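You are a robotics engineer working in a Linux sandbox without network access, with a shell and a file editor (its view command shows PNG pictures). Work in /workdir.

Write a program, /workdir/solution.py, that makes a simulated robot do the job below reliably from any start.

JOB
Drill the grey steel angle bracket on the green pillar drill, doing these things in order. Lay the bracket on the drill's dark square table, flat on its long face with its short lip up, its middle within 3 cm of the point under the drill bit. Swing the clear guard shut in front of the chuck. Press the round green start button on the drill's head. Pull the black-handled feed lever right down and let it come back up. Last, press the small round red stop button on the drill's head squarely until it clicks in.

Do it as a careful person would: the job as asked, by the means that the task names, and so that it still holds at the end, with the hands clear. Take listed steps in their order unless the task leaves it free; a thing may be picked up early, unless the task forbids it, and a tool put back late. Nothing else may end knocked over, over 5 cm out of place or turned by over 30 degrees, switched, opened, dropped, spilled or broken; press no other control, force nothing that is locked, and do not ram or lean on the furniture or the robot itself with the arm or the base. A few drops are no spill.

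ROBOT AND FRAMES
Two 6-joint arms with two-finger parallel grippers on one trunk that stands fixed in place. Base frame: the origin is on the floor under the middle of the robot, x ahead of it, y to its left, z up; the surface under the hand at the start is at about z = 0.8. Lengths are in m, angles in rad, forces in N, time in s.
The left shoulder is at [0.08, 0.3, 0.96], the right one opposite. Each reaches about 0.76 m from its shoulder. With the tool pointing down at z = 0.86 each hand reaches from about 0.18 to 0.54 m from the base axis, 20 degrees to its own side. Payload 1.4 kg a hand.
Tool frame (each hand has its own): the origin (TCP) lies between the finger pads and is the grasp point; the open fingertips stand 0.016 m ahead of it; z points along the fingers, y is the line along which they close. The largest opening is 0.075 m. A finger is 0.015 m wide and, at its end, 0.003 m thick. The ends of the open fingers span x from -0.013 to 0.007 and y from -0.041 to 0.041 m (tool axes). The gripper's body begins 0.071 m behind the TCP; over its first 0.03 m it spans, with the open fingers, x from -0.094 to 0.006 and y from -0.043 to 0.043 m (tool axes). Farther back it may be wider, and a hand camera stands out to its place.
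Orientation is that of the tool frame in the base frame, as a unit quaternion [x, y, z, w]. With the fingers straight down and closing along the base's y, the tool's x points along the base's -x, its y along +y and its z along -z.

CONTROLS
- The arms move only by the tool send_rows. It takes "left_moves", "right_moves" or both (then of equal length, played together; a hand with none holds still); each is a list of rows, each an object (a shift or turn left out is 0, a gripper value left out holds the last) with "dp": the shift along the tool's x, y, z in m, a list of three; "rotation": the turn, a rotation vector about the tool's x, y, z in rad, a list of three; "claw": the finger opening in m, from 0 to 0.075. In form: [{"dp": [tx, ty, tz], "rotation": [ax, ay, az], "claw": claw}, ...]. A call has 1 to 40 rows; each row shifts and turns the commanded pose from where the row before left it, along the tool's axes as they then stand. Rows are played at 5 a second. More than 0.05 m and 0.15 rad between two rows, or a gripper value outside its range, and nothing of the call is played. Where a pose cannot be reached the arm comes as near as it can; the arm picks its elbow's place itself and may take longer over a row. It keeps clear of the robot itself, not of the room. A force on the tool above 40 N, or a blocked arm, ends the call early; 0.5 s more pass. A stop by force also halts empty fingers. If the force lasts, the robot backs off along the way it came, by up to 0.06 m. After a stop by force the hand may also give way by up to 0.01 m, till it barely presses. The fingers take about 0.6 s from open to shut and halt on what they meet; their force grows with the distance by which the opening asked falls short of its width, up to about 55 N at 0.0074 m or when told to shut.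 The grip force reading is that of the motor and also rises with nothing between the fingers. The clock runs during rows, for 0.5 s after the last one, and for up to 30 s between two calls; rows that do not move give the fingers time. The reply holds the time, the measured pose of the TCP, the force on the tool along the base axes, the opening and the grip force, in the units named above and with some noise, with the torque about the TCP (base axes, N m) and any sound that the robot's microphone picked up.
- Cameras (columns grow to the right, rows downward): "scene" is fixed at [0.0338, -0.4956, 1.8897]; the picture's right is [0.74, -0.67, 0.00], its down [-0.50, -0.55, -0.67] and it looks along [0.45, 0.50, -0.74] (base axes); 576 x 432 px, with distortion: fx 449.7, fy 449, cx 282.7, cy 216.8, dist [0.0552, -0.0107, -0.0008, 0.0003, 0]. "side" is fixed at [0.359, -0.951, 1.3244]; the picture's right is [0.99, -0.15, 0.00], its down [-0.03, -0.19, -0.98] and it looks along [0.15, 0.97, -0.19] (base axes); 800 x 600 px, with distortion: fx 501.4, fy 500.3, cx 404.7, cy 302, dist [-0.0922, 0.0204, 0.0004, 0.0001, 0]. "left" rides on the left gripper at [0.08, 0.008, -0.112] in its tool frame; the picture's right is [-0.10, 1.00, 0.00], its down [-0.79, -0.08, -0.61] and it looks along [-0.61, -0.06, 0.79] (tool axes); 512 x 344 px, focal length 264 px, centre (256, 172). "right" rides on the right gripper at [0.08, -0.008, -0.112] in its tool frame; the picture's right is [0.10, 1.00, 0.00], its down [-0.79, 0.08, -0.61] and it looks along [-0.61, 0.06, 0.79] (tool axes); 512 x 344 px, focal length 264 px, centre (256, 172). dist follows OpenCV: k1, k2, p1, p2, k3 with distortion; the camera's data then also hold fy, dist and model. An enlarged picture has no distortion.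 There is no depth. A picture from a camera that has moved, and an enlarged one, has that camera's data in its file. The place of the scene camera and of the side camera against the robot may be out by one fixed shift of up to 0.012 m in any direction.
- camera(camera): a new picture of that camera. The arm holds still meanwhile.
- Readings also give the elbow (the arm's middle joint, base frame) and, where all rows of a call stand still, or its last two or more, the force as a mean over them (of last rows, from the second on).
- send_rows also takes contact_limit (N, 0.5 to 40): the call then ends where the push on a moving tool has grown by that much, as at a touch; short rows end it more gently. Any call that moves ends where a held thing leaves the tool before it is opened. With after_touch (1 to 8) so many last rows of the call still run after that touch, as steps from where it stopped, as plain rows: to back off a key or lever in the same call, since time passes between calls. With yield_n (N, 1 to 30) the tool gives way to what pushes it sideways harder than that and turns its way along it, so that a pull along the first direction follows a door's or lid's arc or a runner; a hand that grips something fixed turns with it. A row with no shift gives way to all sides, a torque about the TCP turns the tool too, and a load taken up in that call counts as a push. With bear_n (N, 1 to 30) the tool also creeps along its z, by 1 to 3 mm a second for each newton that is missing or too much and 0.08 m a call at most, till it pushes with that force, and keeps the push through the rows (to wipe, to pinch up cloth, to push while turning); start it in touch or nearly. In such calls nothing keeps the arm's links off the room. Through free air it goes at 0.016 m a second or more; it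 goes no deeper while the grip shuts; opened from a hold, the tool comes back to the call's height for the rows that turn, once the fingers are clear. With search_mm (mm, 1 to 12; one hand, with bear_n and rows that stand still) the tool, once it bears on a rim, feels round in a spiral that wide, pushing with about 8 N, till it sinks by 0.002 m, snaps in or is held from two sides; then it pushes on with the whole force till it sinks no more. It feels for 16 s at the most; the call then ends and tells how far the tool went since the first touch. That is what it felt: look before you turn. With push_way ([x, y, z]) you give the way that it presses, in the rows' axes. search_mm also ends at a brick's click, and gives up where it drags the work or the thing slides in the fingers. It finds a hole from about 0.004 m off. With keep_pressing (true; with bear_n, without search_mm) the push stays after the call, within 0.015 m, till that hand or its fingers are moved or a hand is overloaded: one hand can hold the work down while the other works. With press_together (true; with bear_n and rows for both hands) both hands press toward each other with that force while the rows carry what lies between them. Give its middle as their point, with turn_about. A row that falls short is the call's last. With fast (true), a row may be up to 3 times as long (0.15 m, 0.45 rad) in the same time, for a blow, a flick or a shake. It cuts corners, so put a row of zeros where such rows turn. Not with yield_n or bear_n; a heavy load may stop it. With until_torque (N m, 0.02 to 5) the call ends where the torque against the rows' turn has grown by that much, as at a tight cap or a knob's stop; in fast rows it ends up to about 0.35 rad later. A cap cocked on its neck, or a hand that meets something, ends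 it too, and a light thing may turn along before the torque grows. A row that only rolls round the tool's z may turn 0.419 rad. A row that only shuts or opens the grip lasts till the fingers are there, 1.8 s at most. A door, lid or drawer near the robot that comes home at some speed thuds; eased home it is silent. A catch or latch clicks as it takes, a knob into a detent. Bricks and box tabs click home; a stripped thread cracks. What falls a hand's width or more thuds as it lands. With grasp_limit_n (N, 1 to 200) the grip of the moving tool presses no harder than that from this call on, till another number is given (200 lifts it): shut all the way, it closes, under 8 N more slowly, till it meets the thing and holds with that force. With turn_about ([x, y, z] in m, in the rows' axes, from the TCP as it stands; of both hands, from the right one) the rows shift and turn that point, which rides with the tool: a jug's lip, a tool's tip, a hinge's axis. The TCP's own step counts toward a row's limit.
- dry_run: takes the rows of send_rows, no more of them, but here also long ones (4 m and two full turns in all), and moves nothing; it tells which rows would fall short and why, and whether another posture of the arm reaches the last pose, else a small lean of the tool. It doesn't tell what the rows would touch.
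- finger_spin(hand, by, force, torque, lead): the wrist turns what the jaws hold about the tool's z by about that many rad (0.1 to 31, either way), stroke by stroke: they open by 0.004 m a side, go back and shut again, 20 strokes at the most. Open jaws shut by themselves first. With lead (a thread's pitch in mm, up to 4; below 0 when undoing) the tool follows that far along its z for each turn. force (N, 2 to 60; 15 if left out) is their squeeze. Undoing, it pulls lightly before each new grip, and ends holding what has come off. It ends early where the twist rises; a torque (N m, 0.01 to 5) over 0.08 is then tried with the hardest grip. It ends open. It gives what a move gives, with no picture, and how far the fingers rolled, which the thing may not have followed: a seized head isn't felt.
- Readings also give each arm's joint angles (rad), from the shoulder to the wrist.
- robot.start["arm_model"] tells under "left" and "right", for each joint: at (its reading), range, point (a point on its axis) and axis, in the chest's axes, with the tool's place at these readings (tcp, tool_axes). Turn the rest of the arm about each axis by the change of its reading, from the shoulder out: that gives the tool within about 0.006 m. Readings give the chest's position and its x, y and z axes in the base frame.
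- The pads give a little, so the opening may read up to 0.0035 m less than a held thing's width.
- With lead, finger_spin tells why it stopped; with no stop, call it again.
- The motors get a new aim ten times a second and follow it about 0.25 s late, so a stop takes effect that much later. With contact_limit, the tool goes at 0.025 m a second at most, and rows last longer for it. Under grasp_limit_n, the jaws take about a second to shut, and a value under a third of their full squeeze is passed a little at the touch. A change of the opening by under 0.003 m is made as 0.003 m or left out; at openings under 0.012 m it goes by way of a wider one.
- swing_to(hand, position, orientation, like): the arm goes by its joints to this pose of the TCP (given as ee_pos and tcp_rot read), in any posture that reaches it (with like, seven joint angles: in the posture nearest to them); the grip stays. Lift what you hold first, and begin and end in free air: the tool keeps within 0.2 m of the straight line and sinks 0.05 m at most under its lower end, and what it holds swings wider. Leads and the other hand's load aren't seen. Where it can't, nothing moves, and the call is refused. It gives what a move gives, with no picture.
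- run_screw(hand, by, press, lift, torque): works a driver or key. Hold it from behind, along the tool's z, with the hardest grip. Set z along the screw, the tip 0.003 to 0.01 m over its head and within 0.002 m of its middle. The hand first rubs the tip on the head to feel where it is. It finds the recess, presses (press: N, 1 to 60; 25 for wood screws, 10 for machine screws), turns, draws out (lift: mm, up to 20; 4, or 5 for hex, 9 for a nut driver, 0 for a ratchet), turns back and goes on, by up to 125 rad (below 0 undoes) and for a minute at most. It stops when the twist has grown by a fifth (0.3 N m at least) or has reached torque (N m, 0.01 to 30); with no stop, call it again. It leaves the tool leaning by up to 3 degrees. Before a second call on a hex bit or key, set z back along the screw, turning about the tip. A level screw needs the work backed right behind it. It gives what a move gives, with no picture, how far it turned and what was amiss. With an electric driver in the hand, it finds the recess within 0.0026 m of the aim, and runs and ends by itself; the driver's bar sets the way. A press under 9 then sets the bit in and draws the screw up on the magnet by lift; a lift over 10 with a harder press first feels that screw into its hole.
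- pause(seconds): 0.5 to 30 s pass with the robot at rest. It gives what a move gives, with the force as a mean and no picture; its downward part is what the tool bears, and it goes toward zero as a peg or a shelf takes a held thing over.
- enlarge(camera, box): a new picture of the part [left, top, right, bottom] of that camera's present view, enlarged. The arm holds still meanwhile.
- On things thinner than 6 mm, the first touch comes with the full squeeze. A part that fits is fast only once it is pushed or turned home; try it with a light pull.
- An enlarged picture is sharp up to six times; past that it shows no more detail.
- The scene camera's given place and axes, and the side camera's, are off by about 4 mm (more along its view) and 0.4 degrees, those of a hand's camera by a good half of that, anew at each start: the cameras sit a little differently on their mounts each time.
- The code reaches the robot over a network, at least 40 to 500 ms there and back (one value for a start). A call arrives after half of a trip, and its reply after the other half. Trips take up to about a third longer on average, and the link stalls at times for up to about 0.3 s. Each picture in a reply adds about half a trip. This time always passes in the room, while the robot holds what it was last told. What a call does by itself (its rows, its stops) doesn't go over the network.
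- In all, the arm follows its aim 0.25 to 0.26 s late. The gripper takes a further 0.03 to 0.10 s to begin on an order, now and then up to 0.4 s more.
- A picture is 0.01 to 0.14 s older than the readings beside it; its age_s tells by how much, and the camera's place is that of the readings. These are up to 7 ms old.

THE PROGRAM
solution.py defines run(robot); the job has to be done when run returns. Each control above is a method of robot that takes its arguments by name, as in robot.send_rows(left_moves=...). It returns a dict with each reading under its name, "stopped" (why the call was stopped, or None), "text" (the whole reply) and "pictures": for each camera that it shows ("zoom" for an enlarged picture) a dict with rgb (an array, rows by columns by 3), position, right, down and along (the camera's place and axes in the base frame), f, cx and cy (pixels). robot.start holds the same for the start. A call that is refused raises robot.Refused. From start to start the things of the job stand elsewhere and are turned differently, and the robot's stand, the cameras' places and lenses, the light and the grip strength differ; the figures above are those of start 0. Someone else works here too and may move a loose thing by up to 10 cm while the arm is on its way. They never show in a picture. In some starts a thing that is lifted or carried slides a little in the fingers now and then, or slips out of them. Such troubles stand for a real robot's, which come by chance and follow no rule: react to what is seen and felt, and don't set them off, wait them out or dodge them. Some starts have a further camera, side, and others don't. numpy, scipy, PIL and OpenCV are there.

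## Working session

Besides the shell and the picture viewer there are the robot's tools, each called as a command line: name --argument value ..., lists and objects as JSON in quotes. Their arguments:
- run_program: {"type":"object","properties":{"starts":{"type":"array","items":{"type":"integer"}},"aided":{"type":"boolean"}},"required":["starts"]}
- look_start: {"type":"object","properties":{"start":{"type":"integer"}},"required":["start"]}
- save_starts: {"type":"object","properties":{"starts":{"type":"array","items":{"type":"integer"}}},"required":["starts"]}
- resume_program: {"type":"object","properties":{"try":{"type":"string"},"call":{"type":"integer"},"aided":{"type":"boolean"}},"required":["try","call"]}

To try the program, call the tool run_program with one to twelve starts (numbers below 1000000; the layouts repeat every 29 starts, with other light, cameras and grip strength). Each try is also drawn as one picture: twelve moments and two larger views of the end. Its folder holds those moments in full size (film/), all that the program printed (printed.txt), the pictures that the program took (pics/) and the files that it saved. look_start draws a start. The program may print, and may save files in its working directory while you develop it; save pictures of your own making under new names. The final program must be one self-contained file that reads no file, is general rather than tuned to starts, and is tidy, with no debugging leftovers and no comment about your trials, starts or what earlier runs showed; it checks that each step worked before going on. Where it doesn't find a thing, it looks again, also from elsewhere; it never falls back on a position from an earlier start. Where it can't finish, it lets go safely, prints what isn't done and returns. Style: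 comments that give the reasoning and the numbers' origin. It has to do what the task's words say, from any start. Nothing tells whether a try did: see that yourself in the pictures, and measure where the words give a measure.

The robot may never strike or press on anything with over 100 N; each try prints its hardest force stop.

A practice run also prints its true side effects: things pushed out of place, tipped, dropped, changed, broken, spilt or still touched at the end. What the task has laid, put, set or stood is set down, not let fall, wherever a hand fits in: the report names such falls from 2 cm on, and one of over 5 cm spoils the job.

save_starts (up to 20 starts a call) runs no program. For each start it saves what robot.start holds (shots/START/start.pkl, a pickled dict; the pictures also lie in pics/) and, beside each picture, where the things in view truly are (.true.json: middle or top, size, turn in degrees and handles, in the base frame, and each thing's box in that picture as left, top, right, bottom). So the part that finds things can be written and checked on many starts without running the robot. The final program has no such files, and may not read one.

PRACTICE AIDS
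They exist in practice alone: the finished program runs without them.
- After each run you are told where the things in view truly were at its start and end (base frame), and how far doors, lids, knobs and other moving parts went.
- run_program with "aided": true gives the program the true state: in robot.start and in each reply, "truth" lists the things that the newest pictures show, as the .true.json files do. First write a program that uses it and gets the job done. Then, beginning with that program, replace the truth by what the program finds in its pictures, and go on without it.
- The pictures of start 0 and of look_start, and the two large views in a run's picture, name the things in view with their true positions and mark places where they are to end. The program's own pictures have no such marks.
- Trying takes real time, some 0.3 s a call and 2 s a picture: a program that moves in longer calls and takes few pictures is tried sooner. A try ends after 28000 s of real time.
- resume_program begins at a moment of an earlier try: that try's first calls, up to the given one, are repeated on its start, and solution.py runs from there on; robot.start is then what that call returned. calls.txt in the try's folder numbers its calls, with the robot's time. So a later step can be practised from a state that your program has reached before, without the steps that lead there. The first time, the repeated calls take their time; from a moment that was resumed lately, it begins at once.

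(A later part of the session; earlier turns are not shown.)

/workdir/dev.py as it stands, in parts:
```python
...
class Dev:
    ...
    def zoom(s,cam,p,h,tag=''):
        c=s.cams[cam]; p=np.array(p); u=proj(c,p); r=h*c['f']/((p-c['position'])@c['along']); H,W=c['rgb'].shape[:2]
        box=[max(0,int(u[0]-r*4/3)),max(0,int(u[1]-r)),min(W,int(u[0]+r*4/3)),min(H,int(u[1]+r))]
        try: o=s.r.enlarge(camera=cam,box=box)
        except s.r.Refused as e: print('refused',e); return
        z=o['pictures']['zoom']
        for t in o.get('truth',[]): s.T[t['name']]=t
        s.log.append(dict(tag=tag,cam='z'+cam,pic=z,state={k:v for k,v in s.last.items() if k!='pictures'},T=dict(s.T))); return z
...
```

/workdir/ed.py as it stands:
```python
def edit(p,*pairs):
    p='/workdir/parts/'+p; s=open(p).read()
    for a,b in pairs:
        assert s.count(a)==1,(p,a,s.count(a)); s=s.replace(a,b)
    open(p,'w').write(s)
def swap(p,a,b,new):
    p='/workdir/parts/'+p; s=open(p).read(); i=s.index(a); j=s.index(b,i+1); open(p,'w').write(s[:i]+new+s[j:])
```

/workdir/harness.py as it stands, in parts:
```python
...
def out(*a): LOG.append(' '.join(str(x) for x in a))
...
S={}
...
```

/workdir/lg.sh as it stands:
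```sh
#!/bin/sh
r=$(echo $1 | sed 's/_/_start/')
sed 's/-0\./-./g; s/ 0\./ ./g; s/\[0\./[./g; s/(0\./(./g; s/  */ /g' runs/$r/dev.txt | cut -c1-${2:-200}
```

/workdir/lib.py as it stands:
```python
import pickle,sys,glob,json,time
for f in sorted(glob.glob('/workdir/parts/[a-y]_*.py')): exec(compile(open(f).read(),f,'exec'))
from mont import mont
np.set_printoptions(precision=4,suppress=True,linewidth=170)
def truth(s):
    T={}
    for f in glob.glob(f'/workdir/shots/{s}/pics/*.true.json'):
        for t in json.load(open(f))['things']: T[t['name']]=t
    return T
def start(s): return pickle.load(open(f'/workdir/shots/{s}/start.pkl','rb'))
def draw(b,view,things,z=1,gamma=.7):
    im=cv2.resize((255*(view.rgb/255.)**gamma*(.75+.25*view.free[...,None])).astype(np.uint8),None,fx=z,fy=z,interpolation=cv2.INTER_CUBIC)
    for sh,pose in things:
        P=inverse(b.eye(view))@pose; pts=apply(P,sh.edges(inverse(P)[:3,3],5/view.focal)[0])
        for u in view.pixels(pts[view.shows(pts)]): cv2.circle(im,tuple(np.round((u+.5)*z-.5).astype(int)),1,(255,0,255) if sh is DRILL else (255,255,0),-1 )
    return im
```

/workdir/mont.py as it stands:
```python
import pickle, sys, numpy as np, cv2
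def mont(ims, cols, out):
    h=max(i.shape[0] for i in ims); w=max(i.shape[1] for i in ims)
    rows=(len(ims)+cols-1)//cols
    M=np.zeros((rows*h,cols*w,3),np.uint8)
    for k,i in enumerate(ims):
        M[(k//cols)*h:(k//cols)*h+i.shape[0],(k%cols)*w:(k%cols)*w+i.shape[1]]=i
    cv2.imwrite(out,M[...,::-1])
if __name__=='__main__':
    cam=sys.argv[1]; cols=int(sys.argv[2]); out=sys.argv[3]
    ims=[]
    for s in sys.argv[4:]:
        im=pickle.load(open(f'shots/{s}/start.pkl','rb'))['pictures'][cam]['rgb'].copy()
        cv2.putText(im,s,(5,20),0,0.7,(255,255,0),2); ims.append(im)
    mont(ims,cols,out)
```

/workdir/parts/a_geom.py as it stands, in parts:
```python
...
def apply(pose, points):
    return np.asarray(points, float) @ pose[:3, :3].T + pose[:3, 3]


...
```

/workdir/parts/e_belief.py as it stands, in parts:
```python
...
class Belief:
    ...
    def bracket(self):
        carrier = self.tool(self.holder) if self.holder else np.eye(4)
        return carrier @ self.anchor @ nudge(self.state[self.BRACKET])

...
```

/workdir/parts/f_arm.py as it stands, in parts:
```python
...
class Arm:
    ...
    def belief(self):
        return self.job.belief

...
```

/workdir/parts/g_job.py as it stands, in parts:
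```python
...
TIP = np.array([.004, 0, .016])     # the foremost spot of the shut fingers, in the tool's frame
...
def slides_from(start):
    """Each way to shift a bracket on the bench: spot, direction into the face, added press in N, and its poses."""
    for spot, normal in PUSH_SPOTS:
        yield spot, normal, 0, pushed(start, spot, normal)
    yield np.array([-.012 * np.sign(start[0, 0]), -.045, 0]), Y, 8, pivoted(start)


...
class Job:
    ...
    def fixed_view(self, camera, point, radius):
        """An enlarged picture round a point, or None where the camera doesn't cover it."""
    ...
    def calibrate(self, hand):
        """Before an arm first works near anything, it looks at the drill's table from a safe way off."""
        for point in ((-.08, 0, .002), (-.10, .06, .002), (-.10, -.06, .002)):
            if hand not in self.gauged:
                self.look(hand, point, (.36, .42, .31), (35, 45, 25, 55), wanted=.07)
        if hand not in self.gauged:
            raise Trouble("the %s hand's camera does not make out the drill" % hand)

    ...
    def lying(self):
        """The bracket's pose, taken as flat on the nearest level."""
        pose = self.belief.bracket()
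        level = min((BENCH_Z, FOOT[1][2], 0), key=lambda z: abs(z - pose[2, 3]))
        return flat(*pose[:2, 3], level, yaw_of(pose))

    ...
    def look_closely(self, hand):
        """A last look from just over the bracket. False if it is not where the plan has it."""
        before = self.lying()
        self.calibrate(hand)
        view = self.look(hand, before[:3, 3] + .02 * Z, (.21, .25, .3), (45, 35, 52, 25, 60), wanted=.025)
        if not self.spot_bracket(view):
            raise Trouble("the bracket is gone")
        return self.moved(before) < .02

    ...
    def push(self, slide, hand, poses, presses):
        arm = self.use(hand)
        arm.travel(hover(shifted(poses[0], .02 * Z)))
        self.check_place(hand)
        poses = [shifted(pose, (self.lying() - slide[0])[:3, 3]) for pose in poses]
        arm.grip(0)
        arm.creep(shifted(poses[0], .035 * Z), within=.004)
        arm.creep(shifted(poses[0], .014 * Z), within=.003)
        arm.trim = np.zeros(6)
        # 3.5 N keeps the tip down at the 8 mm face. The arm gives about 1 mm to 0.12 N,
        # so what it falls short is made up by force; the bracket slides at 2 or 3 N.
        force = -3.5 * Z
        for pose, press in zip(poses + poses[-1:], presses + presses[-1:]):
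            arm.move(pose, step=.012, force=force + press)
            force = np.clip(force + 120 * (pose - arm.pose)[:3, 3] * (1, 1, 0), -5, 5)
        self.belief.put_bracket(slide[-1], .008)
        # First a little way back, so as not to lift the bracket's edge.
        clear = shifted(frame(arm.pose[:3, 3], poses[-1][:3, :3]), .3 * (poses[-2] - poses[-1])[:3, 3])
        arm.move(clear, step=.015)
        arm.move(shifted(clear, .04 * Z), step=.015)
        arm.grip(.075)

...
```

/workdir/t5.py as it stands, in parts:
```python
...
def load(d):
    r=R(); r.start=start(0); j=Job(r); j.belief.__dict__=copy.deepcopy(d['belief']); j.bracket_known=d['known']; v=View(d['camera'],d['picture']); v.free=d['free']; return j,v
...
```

run_program --starts '[28,86]' --aided true

```text
start 28: the program ran to its end; ended at 460 s after 246 calls; force stops 4, the hardest at 40 N; side effects: none; picture: runs/032_start28/film.png
truly, at the start (base frame, m): engine bracket middle [0.712, 0.03, 0.815], turned 90.0 degrees; drill table top [0.6, 0.2, 0.92], turned -90.0 degrees; chuck guard middle [0.583, 0.317, 1.076], turned to 90.0 degrees (shut 0.0, open 100.0); pillar drill start button middle [0.526, 0.228, 1.25], slid to -0.0 (shut 0.0, open 0.004); drill feed lever middle [0.541, 0.111, 1.305], turned to -0.0 degrees (shut 0.0, open 100.0); pillar drill stop button middle [0.526, 0.172, 1.25], slid to -0.0 (shut 0.0, open 0.004); wire wheel start button middle [0.531, -0.41, 0.86], slid to -0.0 (shut 0.0, open 0.004); wire wheel stop button middle [0.531, -0.465, 0.86], slid to -0.0 (shut 0.0, open 0.004); drill chuck middle [0.6, 0.2, 1.069], turned to 0.0 degrees (shut 0.0, open 360.0); wire brush wheel middle [0.62, -0.58, 0.96], turned to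 0.0 degrees (shut 0.0, open 360.0); drill quill middle [0.6, 0.2, 1.143], slid to -0.0 (shut 0.0, open 0.08); hand tools drawer middle [0.553, 0.0, 0.659], slid to 0.0 (shut 0.0, open 0.359)
truly, at the end (base frame, m): engine bracket middle [0.73, 0.035, 0.815], turned 90.0 degrees; drill table top [0.6, 0.2, 0.92], turned -90.0 degrees; chuck guard middle [0.583, 0.317, 1.076], turned to 90.0 degrees (shut 0.0, open 100.0); pillar drill start button middle [0.526, 0.228, 1.25], slid to -0.0 (shut 0.0, open 0.004); drill feed lever middle [0.541, 0.111, 1.305], turned to -0.0 degrees (shut 0.0, open 100.0); pillar drill stop button middle [0.526, 0.172, 1.25], slid to -0.0 (shut 0.0, open 0.004); wire wheel start button middle [0.531, -0.41, 0.86], slid to -0.0 (shut 0.0, open 0.004); wire wheel stop button middle [0.531, -0.465, 0.86], slid to -0.0 (shut 0.0, open 0.004); drill chuck middle [0.6, 0.2, 1.069], turned to 0.0 degrees (shut 0.0, open 360.0); drill quill middle [0.6, 0.2, 1.143], slid to -0.0 (shut 0.0, open 0.08); wire brush wheel middle [0.62, -0.58, 0.96], turned to 0.0 degrees (shut 0.0, open 360.0)
truly, parts that move: chuck guard turns from 0 (shut) to 100 (open) degrees: 90 at the start, 90 to 90 on the way, 90 at the end; pillar drill start button slides from 0 (shut) to 4 (open) mm: -0 at the start, -0 to -0 on the way, -0 at the end; drill feed lever turns from 0 (shut) to 100 (open) degrees: -0 at the start, -0 to -0 on the way, -0 at the end; pillar drill stop button slides from 0 (shut) to 4 (open) mm: -0 at the start, -0 to -0 on the way, -0 at the end; wire wheel start button slides from 0 (shut) to 4 (open) mm: -0 at the start, -0 to -0 on the way, -0 at the end; wire wheel stop button slides from 0 (shut) to 4 (open) mm: -0 at the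 start, -0 to -0 on the way, -0 at the end; drill chuck turns from 0 (shut) to 360 (open) degrees: 0 at the start, 0 to 0 on the way, 0 at the end; wire brush wheel turns from 0 (shut) to 360 (open) degrees: 0 at the start, 0 to 0 on the way, 0 at the end
Trying again: something is in the way of the right hand
Trying again: the push did not shift the bracket
Trying again: the right hand was stopped: stopped in row 5 (right hand): the force on the tool passed its limit at 40 N (the readings are from after the stop); the commanded pose is now the measured one
Trying again: the right hand was stopped: stopped in row 7 (right hand): the force on the tool passed its limit at 40 N (the readings are from after the stop); the commanded pose is now the measured one
Trying again: the right hand was stopped: stopped in row 3 (right hand): the force on the tool passed its limit at 40 N (the readings are from after the stop); the commanded pose is now the measured one
Trying again: the push did not shift the bracket
Trying again: the right hand was stopped: stopped in row 6 (right hand): the force on the tool passed its limit at 40 N (the readings are from after the stop); the commanded pose is now the measured one
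Trying again: the push did not shift the bracket
Giving up: the push did not shift the bracket
Not done: lay the bracket under the bit; shut the guard; make sure that the bracket is still under the bit; start the drill; pull the feed lever; stop the drill; take the hands away
calls 247 t 459.6 cpu 42

start 86: the program ran to its end; ended at 430 s after 277 calls; force stops 0; side effects: none; picture: runs/032_start86/film.png
truly, at the start (base frame, m): engine bracket middle [0.712, 0.03, 0.815], turned 90.0 degrees; drill table top [0.6, 0.2, 0.92], turned -90.0 degrees; chuck guard middle [0.583, 0.317, 1.076], turned to 90.0 degrees (shut 0.0, open 100.0); pillar drill start button middle [0.526, 0.228, 1.25], slid to -0.0 (shut 0.0, open 0.004); drill feed lever middle [0.541, 0.111, 1.305], turned to -0.0 degrees (shut 0.0, open 100.0); pillar drill stop button middle [0.526, 0.172, 1.25], slid to -0.0 (shut 0.0, open 0.004); wire wheel stop button middle [0.531, -0.465, 0.86], slid to -0.0 (shut 0.0, open 0.004); drill chuck middle [0.6, 0.2, 1.069], turned to 0.0 degrees (shut 0.0, open 360.0); wire brush wheel middle [0.62, -0.58, 0.96], turned to 0.0 degrees (shut 0.0, open 360.0); drill quill middle [0.6, 0.2, 1.143], slid to -0.0 (shut 0.0, open 0.08); hand tools drawer middle [0.553, 0.0, 0.659], slid to 0.0 (shut 0.0, open 0.359)
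truly, at the end (base frame, m): engine bracket middle [0.713, 0.034, 0.815], turned 88.0 degrees; drill table top [0.6, 0.2, 0.92], turned -90.0 degrees; chuck guard middle [0.583, 0.317, 1.076], turned to 90.0 degrees (shut 0.0, open 100.0); pillar drill start button middle [0.526, 0.228, 1.25], slid to -0.0 (shut 0.0, open 0.004); drill feed lever middle [0.541, 0.111, 1.305], turned to -0.0 degrees (shut 0.0, open 100.0); pillar drill stop button middle [0.526, 0.172, 1.25], slid to -0.0 (shut 0.0, open 0.004); wire wheel start button middle [0.531, -0.41, 0.86], slid to -0.0 (shut 0.0, open 0.004); wire wheel stop button middle [0.531, -0.465, 0.86], slid to -0.0 (shut 0.0, open 0.004); drill chuck middle [0.6, 0.2, 1.069], turned to 0.0 degrees (shut 0.0, open 360.0); drill quill middle [0.6, 0.2, 1.143], slid to -0.0 (shut 0.0, open 0.08); wire brush wheel middle [0.62, -0.58, 0.96], turned to 0.0 degrees (shut 0.0, open 360.0)
truly, parts that move: chuck guard turns from 0 (shut) to 100 (open) degrees: 90 at the start, 90 to 90 on the way, 90 at the end; pillar drill start button slides from 0 (shut) to 4 (open) mm: -0 at the start, -0 to -0 on the way, -0 at the end; drill feed lever turns from 0 (shut) to 100 (open) degrees: -0 at the start, -0 to -0 on the way, -0 at the end; pillar drill stop button slides from 0 (shut) to 4 (open) mm: -0 at the start, -0 to -0 on the way, -0 at the end; wire wheel stop button slides from 0 (shut) to 4 (open) mm: -0 at the start, -0 to -0 on the way, -0 at the end; drill chuck turns from 0 (shut) to 360 (open) degrees: 0 at the start, 0 to 0 on the way, 0 at the end; wire brush wheel turns from 0 (shut) to 360 (open) degrees: 0 at the start, 0 to 0 on the way, 0 at the end; drill quill slides from 0 (shut) to 80 (open) mm: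 -0 at the start, -0 to -0 on the way, -0 at the end
Trying again: something is in the way of the right hand
Trying again: the push did not shift the bracket
Trying again: the push did not shift the bracket
Trying again: the push did not shift the bracket
Trying again: the push did not shift the bracket
Trying again: the push did not shift the bracket
Trying again: the push did not shift the bracket
Trying again: the push did not shift the bracket
Giving up: the push did not shift the bracket
Not done: lay the bracket under the bit; shut the guard; make sure that the bracket is still under the bit; start the drill; pull the feed lever; stop the drill; take the hands away
calls 278 t 429.6 cpu 46
```

```bash
cd /workdir && ./lg.sh 032_86 230 | grep -v gauge | head -36; ./lg.sh 032_28 230 | grep -v gauge | head -60
```

```text
#6 t16 find_bracket 
#6 t16 finish 
 spot True [.9, .88, .75] (.113 -.170 -.120 y0) true (.112 -.170 -.120 y0 t0)
 spot True [.99, .85] (.112 -.170 -.119 y-0) true (.112 -.170 -.120 y0 t0)
#11 t32 push right at [-.012 -.054] 5cm to (.091 -.177 -.120 y-26) p44 r90
 place [1.0] (.112 -.170 -.119 y-0) true (.112 -.170 -.120 y0 t0)
PRINT Trying again: something is in the way of the right hand
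#21 t47 recover 
#23 t50 find_bracket 
 spot True [1.0, .95] (.112 -.169 -.120 y1) true (.112 -.170 -.120 y0 t0)
 spot True [1.0, .9] (.114 -.169 -.119 y-0) true (.112 -.170 -.120 y0 t0)
#27 t58 push right at [-.012 -.054] 4cm to (.095 -.175 -.120 y-19) p50 r90
 place [1.0] (.114 -.169 -.119 y-0) true (.112 -.170 -.120 y0 t0)
 lag -5,-2,-1 -11,14,0 -2,13,-1 2,12,-2 6,6,-1 6,6,-1
#46 t84 find_bracket 
 spot True [.96, .85] (.113 -.166 -.120 y-3) true (.112 -.166 -.120 y-3 t0)
 spot True [.98, .83] (.113 -.166 -.119 y-4) true (.112 -.166 -.120 y-3 t0)
#50 t94 push right at [-.012 -.054] 5cm to (.091 -.171 -.120 y-29) p50 r90
 place [1.0] (.113 -.166 -.119 y-3) true (.112 -.166 -.120 y-3 t0)
 lag -6,-1,-2 -9,10,-1 1,8,-1 7,7,-2 4,9,-2 7,4,-2 6,4,-3
#70 t121 find_bracket 
 spot True [.98, .94] (.113 -.166 -.120 y-3) true (.112 -.166 -.120 y-3 t0)
PRINT Trying again: the push did not shift the bracket
#72 t125 recover 
#74 t129 find_bracket 
 spot True [.98, .93] (.112 -.166 -.120 y-3) true (.112 -.166 -.120 y-3 t0)
 spot True [.99, .89] (.112 -.166 -.119 y-4) true (.112 -.166 -.120 y-3 t0)
#78 t134 push right at [-.012 -.054] 6cm to (.084 -.171 -.120 y-35) p50 r90
 place [1.0] (.112 -.166 -.119 y-3) true (.112 -.166 -.120 y-3 t0)
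 lag -2,-2,-2 -7,10,-1 2,9,-2 2,13,-2 4,10,-2 8,3,-2 10,-4,-2 9,-3,-2
#98 t161 find_bracket 
 spot True [.98, .98, .98] (.113 -.166 -.120 y-2) true (.112 -.166 -.120 y-3 t0)
PRINT Trying again: the push did not shift the bracket
#100 t165 recover 
#102 t170 find_bracket 
 spot True [.98, .95] (.112 -.166 -.120 y-3) true (.112 -.166 -.120 y-3 t0)
#6 t17 find_bracket 
#6 t17 finish 
 spot True [.83, .83, .83] (.112 -.170 -.120 y-0) true (.112 -.170 -.120 y0 t0)
 spot True [.98, .79] (.114 -.168 -.119 y-0) true (.112 -.170 -.120 y0 t0)
#11 t37 push right at [-.012 -.054] 4cm to (.096 -.175 -.120 y-19) p44 r90
 place [1.0] (.114 -.168 -.119 y-0) true (.112 -.170 -.120 y0 t0)
PRINT Trying again: something is in the way of the right hand
#21 t54 recover 
#23 t57 find_bracket 
 spot True [1.0, .88] (.112 -.170 -.120 y0) true (.112 -.170 -.120 y0 t0)
 spot True [.99, .87] (.114 -.170 -.119 y-0) true (.112 -.170 -.120 y0 t0)
#27 t66 push right at [-.012 -.054] 6cm to (.084 -.176 -.120 y-32) p50 r90
 place [1.0] (.114 -.170 -.119 y-0) true (.112 -.170 -.120 y0 t0)
 creep r #36 [-1.2 -.6 -3.5] [ .4 -.1 -. ] trim [-. .6 .1 -.3 .3 .3]
 creep r #41 [-.2 -.3 -3.7] [ .1 -. -. ] trim [-. -.1 .5 -.1 .4 .4]
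 lag -6,-2,-2 -13,14,-1 -3,13,-1 2,12,-2 6,5,-2 10,-2,-2 10,-6,-2 10,-5,-2
#52 t106 find_bracket 
 spot True [.96, .94, .94] (.112 -.167 -.120 y-3) true (.112 -.166 -.120 y-3 t0)
PRINT Trying again: the push did not shift the bracket
#54 t110 recover 
#56 t116 find_bracket 
 spot True [.98, .9] (.111 -.167 -.120 y-3) true (.112 -.166 -.120 y-3 t0)
 spot True [.99, .81] (.111 -.167 -.119 y-4) true (.112 -.166 -.120 y-3 t0)
#60 t123 push right at [-.012 -.054] 5cm to (.089 -.172 -.120 y-29) p50 r90
 place [1.0] (.111 -.167 -.119 y-4) true (.112 -.166 -.120 y-3 t0)
 lag -5,-2,-3
 ! 71 ['stopped in row 5 (right hand): the force on the tool passed its limit at 40 N (the readings are from after the']
PRINT Trying again: the right hand was stopped: stopped in row 5 (right hand): the force on the tool passed its limit at 40 N (the readings are from after the stop); the commanded pose is now the measured one
#71 t143 recover 
#74 t148 find_bracket 
 spot True [1.0, .93] (.115 -.166 -.120 y0) true (.115 -.166 -.120 y0 t0)
 spot True [1.0, .91] (.116 -.166 -.119 y-0) true (.115 -.166 -.120 y0 t0)
#78 t156 push right at [-.012 -.054] 6cm to (.087 -.173 -.120 y-32) p50 r90
 place [1.0] (.116 -.166 -.119 y-0) true (.115 -.166 -.120 y0 t0)
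 creep r #85 [ 1.7 -.5 2.9] [-.3 . -.1] trim [-.1 .9 -.8 .4 .1 .1]
 lag -5,-2,-2
 ! 89 ['stopped in row 7 (right hand): the force on the tool passed its limit at 40 N (the readings are from after the']
PRINT Trying again: the right hand was stopped: stopped in row 7 (right hand): the force on the tool passed its limit at 40 N (the readings are from after the stop); the commanded pose is now the measured one
#89 t177 recover 
#92 t182 find_bracket 
 spot True [1.0, .91] (.115 -.166 -.120 y0) true (.115 -.165 -.120 y0 t0)
 spot True [.99, .9] (.117 -.166 -.119 y-1) true (.115 -.165 -.120 y0 t0)
#96 t190 push right at [-.012 -.054] 6cm to (.088 -.172 -.120 y-32) p50 r90
 place [1.0] (.117 -.166 -.119 y-0) true (.115 -.165 -.120 y0 t0)
 ! 106 ['stopped in row 3 (right hand): the force on the tool passed its limit at 40 N (the readings are from after the']
PRINT Trying again: the right hand was stopped: stopped in row 3 (right hand): the force on the tool passed its limit at 40 N (the readings are from after the stop); the commanded pose is now the measured one
#106 t208 recover 
#109 t213 find_bracket 
 spot True [1.0, .91] (.116 -.166 -.120 y0) true (.115 -.165 -.120 y0 t0)
 spot True [.99, .9] (.117 -.166 -.119 y-1) true (.115 -.165 -.120 y0 t0)
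#113 t221 push right at [-.012 -.054] 6cm to (.088 -.172 -.120 y-32) p50 r90
 place [1.0] (.116 -.166 -.119 y-1) true (.115 -.165 -.120 y0 t0)
 creep r #120 [ .9 -.8 -3.6] [.6 .1 .1] trim [-.1 1.1 -.9 .5 .3 .2]
 lag -6,-2,-2 -32,53,0 -3,21,-2 6,9,-2 10,1,-2 12,-4,-2 13,-7,-2 11,-5,-2
#133 t255 find_bracket 
 spot True [1.0, 1.0, 1.0] (.118 -.166 -.120 y2) true (.117 -.166 -.120 y2 t0)
PRINT Trying again: the push did not shift the bracket
#135 t259 recover 
#137 t265 find_bracket 
 spot True [1.0, .91] (.117 -.166 -.120 y2) true (.117 -.166 -.120 y2 t0)
```

View /workdir/runs/032_start28/film.png

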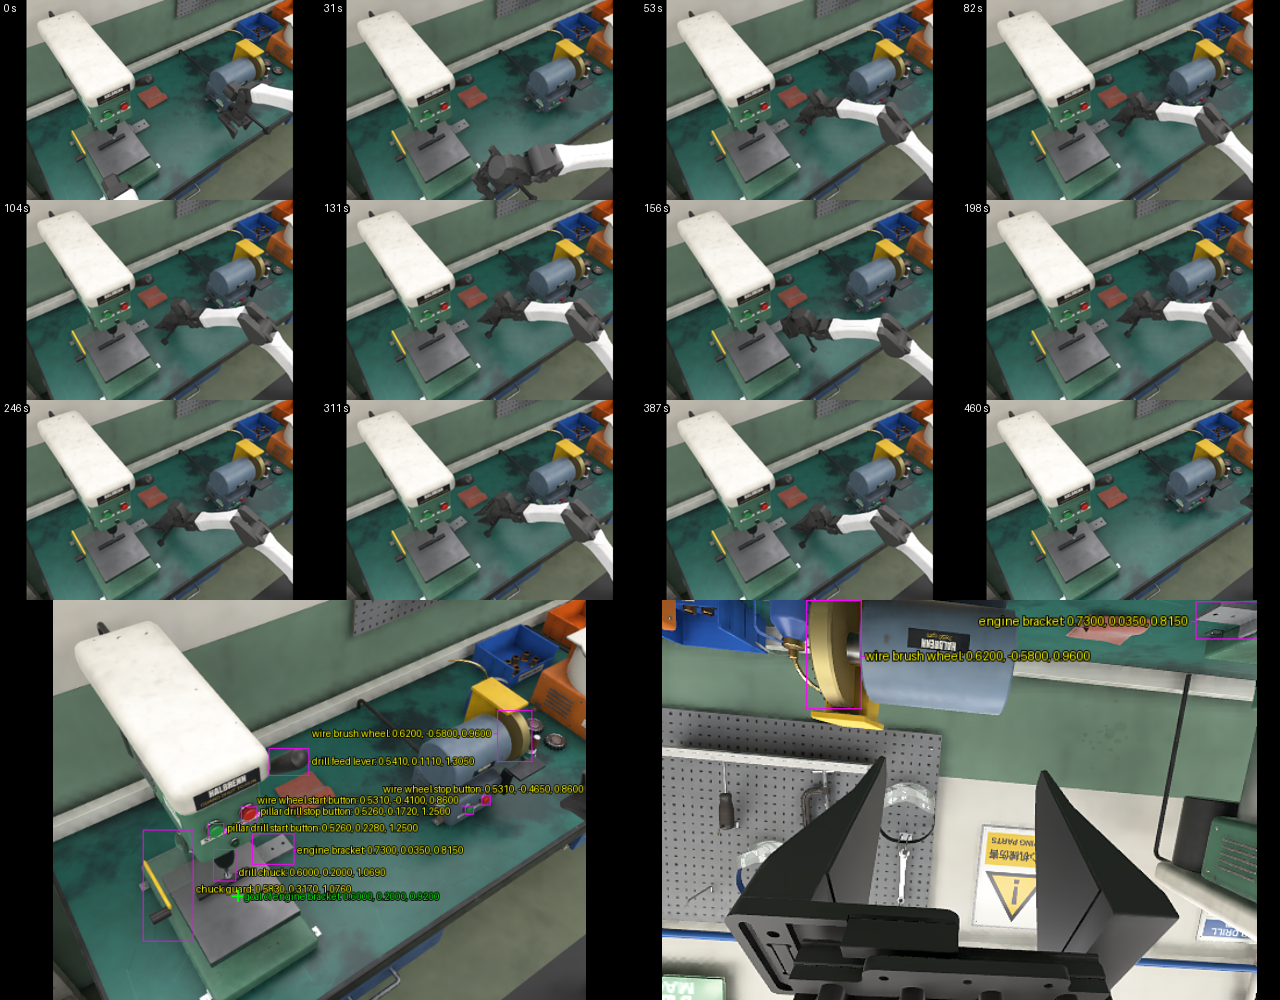

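```bash
cd /workdir && python3 - <<'E'
from ed import *
edit('g_job.py',
('''            force = np.clip(force + 120 * (pose - arm.pose)[:3, 3] * (1, 1, 0), -5, 5)
''','''            short = (pose - arm.pose)[:3, 3] * (1, 1, 0)
            short -= press * (press @ short) / max(press @ press, 1)
            force = np.clip(force + 120 * short, -5, 5)
'''),
('''        """A last look from just over the bracket. False if it is not where the plan has it."""
        before = self.lying()
        self.calibrate(hand)
''','''        """A last look from just over the bracket. False if the plan has to be made anew."""
        if hand not in self.gauged:
            # The arm's true reach is only known from now on; it may differ by 2 cm.
            self.calibrate(hand)
            return False
        before = self.lying()
'''),
('np.array([-.012 * np.sign(start[0, 0]), -.045, 0]), Y, 8,','np.array([0, -.045, 0]), Y, 8,'))
E
cat > solution.py <<'E'
import sys; sys.path.insert(0,'/workdir')
import harness, lib
from harness import run, out
from lib import *
mv=Arm.move
def move(a,pose,step=.008,**k):
    mv(a,pose,step,**k)
    if 'force' in k:
        o=harness.S['job'].robot.log[-1][2]; B=harness.S['job'].robot.T['engine bracket']
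        out('   F',np.round(k['force'],1),'tip',(apply(a.pose,TIP)*1000).round(),'aim',(apply(pose,TIP)*1000).round(),'read',o['right_force'],'elb %.2f'%a.belief.joints['right'][2],B['centre'],B['yaw'])
Arm.move=move
fb=Job.find_bracket; n=[0]
def find(j):
    fb(j); n[0]+=1
    if n[0]>=2: raise RuntimeError('enough')
Job.find_bracket=find
E
```

```text
(no output)
```

run_program --starts '[86]' --aided true

```text
start 86: the program crashed; ended at 50 s after 22 calls; force stops 0; side effects: none; picture: runs/033_start86/film.png
truly, at the start (base frame, m): engine bracket middle [0.712, 0.03, 0.815], turned 90.0 degrees; drill table top [0.6, 0.2, 0.92], turned -90.0 degrees; chuck guard middle [0.583, 0.317, 1.076], turned to 90.0 degrees (shut 0.0, open 100.0); pillar drill start button middle [0.526, 0.228, 1.25], slid to -0.0 (shut 0.0, open 0.004); drill feed lever middle [0.541, 0.111, 1.305], turned to -0.0 degrees (shut 0.0, open 100.0); pillar drill stop button middle [0.526, 0.172, 1.25], slid to -0.0 (shut 0.0, open 0.004); wire wheel stop button middle [0.531, -0.465, 0.86], slid to -0.0 (shut 0.0, open 0.004); drill chuck middle [0.6, 0.2, 1.069], turned to 0.0 degrees (shut 0.0, open 360.0); wire brush wheel middle [0.62, -0.58, 0.96], turned to 0.0 degrees (shut 0.0, open 360.0); drill quill middle [0.6, 0.2, 1.143], slid to -0.0 (shut 0.0, open 0.08); hand tools drawer middle [0.553, 0.0, 0.659], slid to 0.0 (shut 0.0, open 0.359)
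truly, at the end (base frame, m): engine bracket middle [0.712, 0.03, 0.815], turned 90.0 degrees; drill table top [0.6, 0.2, 0.92], turned -90.0 degrees; chuck guard middle [0.583, 0.317, 1.076], turned to 90.0 degrees (shut 0.0, open 100.0); pillar drill start button middle [0.526, 0.228, 1.25], slid to -0.0 (shut 0.0, open 0.004); drill feed lever middle [0.541, 0.111, 1.305], turned to -0.0 degrees (shut 0.0, open 100.0); pillar drill stop button middle [0.526, 0.172, 1.25], slid to -0.0 (shut 0.0, open 0.004); shop rag middle [0.843, -0.135, 0.805], its own corners [[0.899, -0.192, 0.801], [0.901, -0.185, 0.802], [0.897, -0.183, 0.804], [0.883, -0.189, 0.806]], 33% lying open; hand tools drawer middle [0.553, 0.0, 0.659], slid to 0.0 (shut 0.0, open 0.359); drill chuck middle [0.6, 0.2, 1.069], turned to 0.0 degrees (shut 0.0, open 360.0); drill quill middle [0.6, 0.2, 1.143], slid to -0.0 (shut 0.0, open 0.08); wire wheel start button middle [0.531, -0.41, 0.86], slid to -0.0 (shut 0.0, open 0.004)
truly, parts that move: chuck guard turns from 0 (shut) to 100 (open) degrees: 90 at the start, 90 to 90 on the way, 90 at the end; pillar drill start button slides from 0 (shut) to 4 (open) mm: -0 at the start, -0 to -0 on the way, -0 at the end; drill feed lever turns from 0 (shut) to 100 (open) degrees: -0 at the start, -0 to -0 on the way, -0 at the end; pillar drill stop button slides from 0 (shut) to 4 (open) mm: -0 at the start, -0 to -0 on the way, -0 at the end; wire wheel stop button slides from 0 (shut) to 4 (open) mm: -0 at the start, -0 to -0 on the way, -0 at the end; drill chuck turns from 0 (shut) to 360 (open) degrees: 0 at the start, 0 to 0 on the way, 0 at the end; wire brush wheel turns from 0 (shut) to 360 (open) degrees: 0 at the start, 0 to 0 on the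 way, 0 at the end; drill quill slides from 0 (shut) to 80 (open) mm: -0 at the start, -0 to -0 on the way, -0 at the end
Traceback (most recent call last):
  File "/workdir/parts/g_job.py", line 774, in run
    step()
    ~~~~^^
  File "/workdir/parts/g_job.py", line 551, in lay_bracket
    self.push(slide, hand, *manner)
    ~~~~~~~~~^^^^^^^^^^^^^^^^^^^^^^
  File "/workdir/parts/g_job.py", line 430, in push
    arm.move(pose, step=.012, force=force + press)
    ~~~~~~~~^^^^^^^^^^^^^^^^^^^^^^^^^^^^^^^^^^^^^^
  File "solution.py", line 9, in move
    o=harness.S['job'].robot.log[-1][2]; B=harness.S['job'].robot.T['engine bracket']
      ~~~~~~~~~^^^^^^^
KeyError: 'job'
```

```bash
cd /workdir && ./lg.sh 033_86 230 | grep -v gauge | head -40
```

```text
sed: can't read runs/033_start86/dev.txt: No such file or directory
```

```bash
cd /workdir && echo "run=harness.run" >> solution.py
```

```text
(no output)
```

run_program --starts '[86]' --aided true

```text
start 86: the program ran to its end; ended at 70 s after 36 calls; force stops 0; side effects: none; picture: runs/034_start86/film.png
truly, at the start (base frame, m): engine bracket middle [0.712, 0.03, 0.815], turned 90.0 degrees; drill table top [0.6, 0.2, 0.92], turned -90.0 degrees; chuck guard middle [0.583, 0.317, 1.076], turned to 90.0 degrees (shut 0.0, open 100.0); pillar drill start button middle [0.526, 0.228, 1.25], slid to -0.0 (shut 0.0, open 0.004); drill feed lever middle [0.541, 0.111, 1.305], turned to -0.0 degrees (shut 0.0, open 100.0); pillar drill stop button middle [0.526, 0.172, 1.25], slid to -0.0 (shut 0.0, open 0.004); wire wheel stop button middle [0.531, -0.465, 0.86], slid to -0.0 (shut 0.0, open 0.004); drill chuck middle [0.6, 0.2, 1.069], turned to 0.0 degrees (shut 0.0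, open 360.0); wire brush wheel middle [0.62, -0.58, 0.96], turned to 0.0 degrees (shut 0.0, open 360.0); drill quill middle [0.6, 0.2, 1.143], slid to -0.0 (shut 0.0, open 0.08); hand tools drawer middle [0.553, 0.0, 0.659], slid to 0.0 (shut 0.0, open 0.359)
truly, at the end (base frame, m): engine bracket middle [0.712, 0.034, 0.815], turned 88.0 degrees; drill table top [0.6, 0.2, 0.92], turned -90.0 degrees; chuck guard middle [0.583, 0.317, 1.076], turned to 90.0 degrees (shut 0.0, open 100.0); pillar drill start button middle [0.526, 0.228, 1.25], slid to -0.0 (shut 0.0, open 0.004); drill feed lever middle [0.541, 0.111, 1.305], turned to -0.0 degrees (shut 0.0, open 100.0); pillar drill stop button middle [0.526, 0.172, 1.25], slid to -0.0 (shut 0.0, open 0.004); drill chuck middle [0.6, 0.2, 1.069], turned to 0.0 degrees (shut 0.0, open 360.0); hand tools drawer middle [0.553, 0.0, 0.659], slid to 0.0 (shut 0.0, open 0.359); drill quill middle [0.6, 0.2, 1.143], slid to -0.0 (shut 0.0, open 0.08); shop rag middle [0.843, -0.135, 0.805], its own corners [[0.899, -0.192, 0.801], [0.901, -0.185, 0.802], [0.897, -0.183, 0.804], [0.883, -0.189, 0.806]], 33% lying open; wire wheel start button middle [0.531, -0.41, 0.86], slid to -0.0 (shut 0.0, open 0.004)
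truly, parts that move: chuck guard turns from 0 (shut) to 100 (open) degrees: 90 at the start, 90 to 90 on the way, 90 at the end; pillar drill start button slides from 0 (shut) to 4 (open) mm: -0 at the start, -0 to -0 on the way, -0 at the end; drill feed lever turns from 0 (shut) to 100 (open) degrees: -0 at the start, -0 to -0 on the way, -0 at the end; pillar drill stop button slides from 0 (shut) to 4 (open) mm: -0 at the start, -0 to -0 on the way, -0 at the end; wire wheel stop button slides from 0 (shut) to 4 (open) mm: -0 at the start, -0 to -0 on the way, -0 at the end; drill chuck turns from 0 (shut) to 360 (open) degrees: 0 at the start, 0 to 0 on the way, 0 at the end; wire brush wheel turns from 0 (shut) to 360 (open) degrees: 0 at the start, 0 to 0 on the way, 0 at the end; drill quill slides from 0 (shut) to 80 (open) mm: -0 at the start, -0 to -0 on the way, -0 at the end
['g_job.py", line 552, in lay_bracket', '  File "solution.py", line 15, in find', 'RuntimeError: enough']
calls 37 t 69.7 cpu 13
```

```bash
cd /workdir && ./lg.sh 034_86 230 | grep -v gauge | head -40
```

```text
#6 t16 find_bracket 
#6 t16 finish 
 spot True [.91, .9, .72] (.113 -.170 -.120 y-0) true (.112 -.170 -.120 y0 t0)
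 spot True [.98, .84] (.113 -.170 -.119 y-0) true (.112 -.170 -.120 y0 t0)
#11 t34 push right at [-. -.054] 6cm to (.085 -.177 -.120 y-32) p50 r90
 place [1.0] (.113 -.170 -.119 y-0) true (.112 -.170 -.120 y0 t0)
 creep r #18 [-3.3 -.1 -1.2] [ .3 -.1 -. ] trim [-.2 .5 .8 -.3 .1 . ]
 F [ . . -3.5] tip [ 106. -224. -120.] aim [ 113. -224. -118.] read [-11.5, -3.6, 4.7] elb .57 [.712, .03, .815] 90.0
 lag -7,0,-2
 F [ .8 8. -3.5] tip [ 103. -203. -119.] aim [ 113. -219. -118.] read [3.3, -6.0, 3.7] elb .45 [.713, .035, .815] 89.0
 lag -9,16,-1
 F [ 2.8 8. -3.5] tip [ 108. -194. -82.] aim [ 102. -221. -118.] read [-10.7, -8.4, 2.8] elb .74 [.712, .034, .815] 88.0
 lag 5,26,34
 F [ 3.4 7.8 -3.5] tip [ 102. -193. -79.] aim [ 91. -222. -118.] read [-5.5, -5.5, 3.3] elb .87 [.712, .034, .815] 88.0
 lag 9,27,37
 F [ 3.9 7.7 -3.5] tip [ 80. -196. -108.] aim [ 80. -222. -118.] read [-1.6, -4.9, .7] elb .99 [.712, .034, .815] 88.0
 lag 0,25,9
 F [ 5.7 7. -3.5] tip [ 65. -190. -119.] aim [ 70. -220. -118.] read [5.6, 1.9, -2.1] elb 1.06 [.712, .034, .815] 88.0
 lag -5,29,-1
 F [ 8.4 5.7 -3.5] tip [ 69. -200. -106.] aim [ 59. -218. -118.] read [6.3, 3.2, -3.3] elb 1.14 [.712, .034, .815] 88.0
 lag 9,17,11
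 F [ 8.5 5.6 -3.5] tip [ 70. -202. -106.] aim [ 59. -218. -118.] read [6.0, 1.8, -3.2] elb 1.14 [.712, .034, .815] 88.0
 lag 10,15,11
#34 t66 find_bracket 
 spot True [1.0, 1.0, .98] (.114 -.165 -.120 y-1) true (.112 -.166 -.120 y-2 t0)
g_job.py", line 774, in run g_job.py", line 552, in lay_bracket File "solution.py", line 15, in find RuntimeError: enough
calls 37 t 69.7 cpu 13
```

```bash
cd /workdir && cat cq.py; python3 cq.py 034_86 right 20-31; python3 - <<'E'
import pickle
L=pickle.load(open('runs/034_start86/calls.pkl','rb'))
for i in (24,25): print(i,len(L[i][1].get('right_moves',[])),L[i][2]['text'][:700])
E
```

```text
import sys,pickle
from lib import *
L=pickle.load(open('runs/%s_start%s/calls.pkl'%tuple(sys.argv[1].split('_')),'rb')); h=sys.argv[2]
C=read_pose(L[0][2],h)
for i,(n,k,o) in enumerate(L):
    m=k.get(h+'_moves')
    if n=='swing_to' and k['hand']==h: C=frame(k['position'],Rotation.from_quat(k['orientation']).as_matrix())
    if not m: continue
    lo=9
    for r in m: C=C@frame(r.get('dp',(0,0,0)),turn(r.get('rotation',(0,0,0)))); lo=min(lo,joints_for(h,C)[2])
    if o['stopped']: C=read_pose(o,h)
    if any(int(a.split('-')[0])<=i<=int(a.split('-')[-1]) for a in sys.argv[3:]):
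        T=read_pose(o,h); print(i,len(m),'cmd',joints_for(h,C).round(2),'lo %.2f'%lo,'q-cmd',(joints_for(h,T)-joints_for(h,C)).round(3),((T-C)[:3,3]*1000).round(),'R' if 'out of reach' in o['text'] else '')
20 3 cmd [0.31 1.42 0.49 0.43 0.05 1.57] lo 0.49 q-cmd [ 0.004  0.009 -0.024  0.021 -0.001 -0.003] [-1.  2.  0.] 
21 2 cmd [0.31 1.4  0.51 0.42 0.04 1.57] lo 0.51 q-cmd [ 0.004  0.013 -0.018  0.016 -0.    -0.001] [-2.  2. -4.] 
22 2 cmd [0.31 1.39 0.52 0.42 0.04 1.57] lo 0.52 q-cmd [ 0.004 -0.003  0.029 -0.018 -0.001  0.001] [-3.  2. -7.] 
23 2 cmd [0.31 1.4  0.49 0.44 0.04 1.57] lo 0.49 q-cmd [ 0.003  0.01   0.004 -0.009  0.001  0.002] [-1.  2. -7.] 
24 7 cmd [0.31 1.45 0.53 0.46 0.03 1.56] lo 0.50 q-cmd [ 0.003 -0.061  0.033 -0.054  0.01   0.009] [11.  8. 37.] 
25 7 cmd [0.38 1.46 0.49 0.42 0.13 1.57] lo 0.49 q-cmd [-0.046 -0.008 -0.037  0.012 -0.062 -0.005] [ 26. -35.  16.] 
26 3 cmd [0.37 1.35 0.71 0.28 0.12 1.58] lo 0.60 q-cmd [-0.031 -0.052  0.025 -0.095 -0.046  0.005] [ 30. -20.  40.] 
27 2 cmd [0.38 1.27 0.86 0.19 0.1  1.59] lo 0.86 q-cmd [-0.027 -0.034  0.01  -0.113 -0.037  0.009] [ 30. -15.  38.] 
28 2 cmd [0.38 1.21 0.98 0.12 0.09 1.59] lo 0.98 q-cmd [-0.021 -0.005  0.011 -0.057 -0.028  0.005] [ 16. -14.   8.] 
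29 3 cmd [0.37 1.16 1.07 0.04 0.06 1.6 ] lo 1.03 q-cmd [-0.001  0.02  -0.008  0.005 -0.003 -0.002] [ -1.  -1. -11.] 
30 3 cmd [ 0.37  1.12  1.15 -0.03  0.01  1.61] lo 1.11 q-cmd [ 0.003  0.016 -0.005  0.013  0.009 -0.005] [ -4.   2. -10.] 
31 2 cmd [ 0.36  1.12  1.15 -0.03  0.01  1.61] lo 1.15 q-cmd [ 0.003  0.015 -0.002  0.007  0.001 -0.003] [ -4.   1. -11.] 
24 7 time: 53.1
left_ee_pos: [0.3298, 0.4199, 1.0994]
left_tcp_rot: [-0.004, 0.868, 0.002, 0.497]
left_force: [0.2, 0.4, 0.6]
left_torque: [-0.02, 0.04, 0.07]
left_gripper_width: 0.075
left_grip_force: 0.0
left_joint angles: [-0.674, -0.513, 0.0, 2.019, 0.705, 1.011, -0.377]
left_elbow: [-0.026, 0.2319, 1.1899]
right_ee_pos: [0.7064, -0.0374, 0.7984]
right_tcp_rot: [0.537, 0.754, 0.316, 0.207]
right_force: [-11.5, -3.6, 4.7]
right_torque: [0.08, -0.14, 0.01]
right_gripper_width: 0.0
right_grip_force: 41.0
right_joint angles: [0.312, 1.395, 0.0, 0.564, 0.408, 1.529, 1.567]
right_elbow: [0.3261, -0.2141, 1.0061]
right joints allow a turn about the tool's z of: [0.349, -0.175]
chest position: [-0.0,
25 7 time: 55.1
left_ee_pos: [0.3298, 0.4199, 1.0994]
left_tcp_rot: [-0.004, 0.868, 0.002, 0.497]
left_force: [0.3, -0.4, 1.0]
left_torque: [-0.03, 0.01, 0.04]
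left_gripper_width: 0.075
left_grip_force: 0.0
left_joint angles: [-0.674, -0.513, 0.0, 2.019, 0.705, 1.009, -0.377]
left_elbow: [-0.026, 0.2319, 1.1899]
right_ee_pos: [0.7047, -0.0167, 0.7985]
right_tcp_rot: [0.522, 0.76, 0.334, 0.197]
right_force: [3.3, -6.0, 3.7]
right_torque: [0.0, -0.06, 0.01]
right_gripper_width: 0.0
right_grip_force: 41.3
right_joint angles: [0.335, 1.454, 0.0, 0.463, 0.433, 1.499, 1.569]
right_elbow: [0.3269, -0.207, 0.9911]
right joints allow a turn about the tool's z of: [0.349, -0.175]
chest position: [-0.0, -0.
```

```bash
cd /workdir && ls runs/034_start86/film runs/034_start86/pics | head -40; sed -n 22,34p runs/034_start86/calls.txt | cut -c1-90
```

```text
runs/034_start86/film:
00_0s.png
01_6s.png
02_12s.png
03_27s.png
04_34s.png
05_39s.png
06_45s.png
07_50s.png
08_56s.png
09_61s.png
10_70s.png
11_70s.png

runs/034_start86/pics:
000_left.json
000_left.png
000_right.json
000_right.png
000_scene.json
000_scene.png
000_side.json
000_side.png
009_zoom.json
009_zoom.png
012_right.json
012_right.png
015_right.json
015_right.png
017_right.json
017_right.png
046_right.json
046_right.png
22 50.2 s send_rows
23 51.2 s send_rows
24 53.1 s send_rows
25 55.1 s send_rows
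26 56.2 s send_rows
27 57.2 s send_rows
28 58.2 s send_rows
29 59.3 s send_rows
30 60.5 s send_rows
31 61.5 s send_rows
32 62.8 s send_rows
33 64.2 s send_rows
34 65.5 s send_rows
```

```bash
cd /workdir && python3 - <<'E'
s=open('solution.py').read()
s=s.replace("B['centre'],B['yaw'])\n","B['centre'],B['yaw'])\n        harness.S['job'].fixed_view('side',(.08,-.2,-.07),.13)\n")
open('solution.py','w').write(s)
E
```

```text
(no output)
```

run_program --starts '[86]' --aided true

```text
start 86: the program ran to its end; ended at 73 s after 45 calls; force stops 0; side effects: none; picture: runs/035_start86/film.png
truly, at the start (base frame, m): engine bracket middle [0.712, 0.03, 0.815], turned 90.0 degrees; drill table top [0.6, 0.2, 0.92], turned -90.0 degrees; chuck guard middle [0.583, 0.317, 1.076], turned to 90.0 degrees (shut 0.0, open 100.0); pillar drill start button middle [0.526, 0.228, 1.25], slid to -0.0 (shut 0.0, open 0.004); drill feed lever middle [0.541, 0.111, 1.305], turned to -0.0 degrees (shut 0.0, open 100.0); pillar drill stop button middle [0.526, 0.172, 1.25], slid to -0.0 (shut 0.0, open 0.004); wire wheel stop button middle [0.531, -0.465, 0.86], slid to -0.0 (shut 0.0, open 0.004); drill chuck middle [0.6, 0.2, 1.069], turned to 0.0 degrees (shut 0.0, open 360.0); wire brush wheel middle [0.62, -0.58, 0.96], turned to 0.0 degrees (shut 0.0, open 360.0); drill quill middle [0.6, 0.2, 1.143], slid to -0.0 (shut 0.0, open 0.08); hand tools drawer middle [0.553, 0.0, 0.659], slid to 0.0 (shut 0.0, open 0.359)
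truly, at the end (base frame, m): engine bracket middle [0.712, 0.034, 0.815], turned 88.0 degrees; drill table top [0.6, 0.2, 0.92], turned -90.0 degrees; chuck guard middle [0.583, 0.317, 1.076], turned to 90.0 degrees (shut 0.0, open 100.0); pillar drill start button middle [0.526, 0.228, 1.25], slid to -0.0 (shut 0.0, open 0.004); drill feed lever middle [0.541, 0.111, 1.305], turned to -0.0 degrees (shut 0.0, open 100.0); pillar drill stop button middle [0.526, 0.172, 1.25], slid to -0.0 (shut 0.0, open 0.004); drill chuck middle [0.6, 0.2, 1.069], turned to 0.0 degrees (shut 0.0, open 360.0); hand tools drawer middle [0.553, 0.0, 0.659], slid to 0.0 (shut 0.0, open 0.359); drill quill middle [0.6, 0.2, 1.143], slid to -0.0 (shut 0.0, open 0.08); shop rag middle [0.843, -0.135, 0.805], its own corners [[0.899, -0.192, 0.801], [0.901, -0.185, 0.802], [0.897, -0.183, 0.804], [0.883, -0.189, 0.806]], 33% lying open; wire wheel start button middle [0.531, -0.41, 0.86], slid to -0.0 (shut 0.0, open 0.004)
truly, parts that move: chuck guard turns from 0 (shut) to 100 (open) degrees: 90 at the start, 90 to 90 on the way, 90 at the end; pillar drill start button slides from 0 (shut) to 4 (open) mm: -0 at the start, -0 to -0 on the way, -0 at the end; drill feed lever turns from 0 (shut) to 100 (open) degrees: -0 at the start, -0 to -0 on the way, -0 at the end; pillar drill stop button slides from 0 (shut) to 4 (open) mm: -0 at the start, -0 to -0 on the way, -0 at the end; wire wheel stop button slides from 0 (shut) to 4 (open) mm: -0 at the start, -0 to -0 on the way, -0 at the end; drill chuck turns from 0 (shut) to 360 (open) degrees: 0 at the start, 0 to 0 on the way, 0 at the end; wire brush wheel turns from 0 (shut) to 360 (open) degrees: 0 at the start, 0 to 0 on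 the way, 0 at the end; drill quill slides from 0 (shut) to 80 (open) mm: -0 at the start, -0 to -0 on the way, -0 at the end
['g_job.py", line 552, in lay_bracket', '  File "solution.py", line 16, in find', 'RuntimeError: enough']
calls 46 t 73.1 cpu 15
```

```bash
cd /workdir && ./lg.sh 035_86 230 | grep ' F ' ; python3 - <<'E'
import glob,cv2,numpy as np
from mont import mont
fs=sorted(glob.glob('runs/035_start86/pics/*zoom.png'))[1:7]
mont([cv2.resize(cv2.imread(f)[...,::-1],(500,375)) for f in fs],3,'v/a.png')
E
```

```text
 F [ . . -3.5] tip [ 109. -226. -118.] aim [ 112. -224. -118.] read [-16.6, -5.1, 6.0] elb .56 [.712, .03, .815] 90.0
 F [ .4 8.2 -3.5] tip [ 101. -203. -117.] aim [ 112. -219. -118.] read [8.6, -2.7, 1.4] elb .48 [.712, .034, .815] 88.0
 F [ 2.6 8.2 -3.5] tip [ 111. -199. -80.] aim [ 102. -222. -118.] read [-5.4, -6.6, 2.7] elb .73 [.712, .034, .815] 88.0
 F [ 2.7 8.1 -3.5] tip [ 96. -203. -100.] aim [ 91. -223. -118.] read [-8.1, -7.4, 2.9] elb .87 [.712, .034, .815] 88.0
 F [ 3.5 7.9 -3.5] tip [ 67. -178. -118.] aim [ 80. -222. -118.] read [5.7, 2.1, -1.8] elb .95 [.712, .034, .815] 88.0
 F [ 7.3 6.5 -3.5] tip [ 71. -194. -113.] aim [ 69. -221. -118.] read [7.3, 2.7, -2.1] elb 1.07 [.712, .034, .815] 88.0
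 F [ 9.2 5.5 -3.5] tip [ 74. -204. -102.] aim [ 59. -218. -118.] read [12.5, 5.4, -3.9] elb 1.13 [.712, .034, .815] 88.0
 F [ 8.7 5.9 -3.5] tip [ 73. -203. -102.] aim [ 59. -218. -118.] read [2.6, 1.2, -2.1] elb 1.13 [.712, .034, .815] 88.0
```

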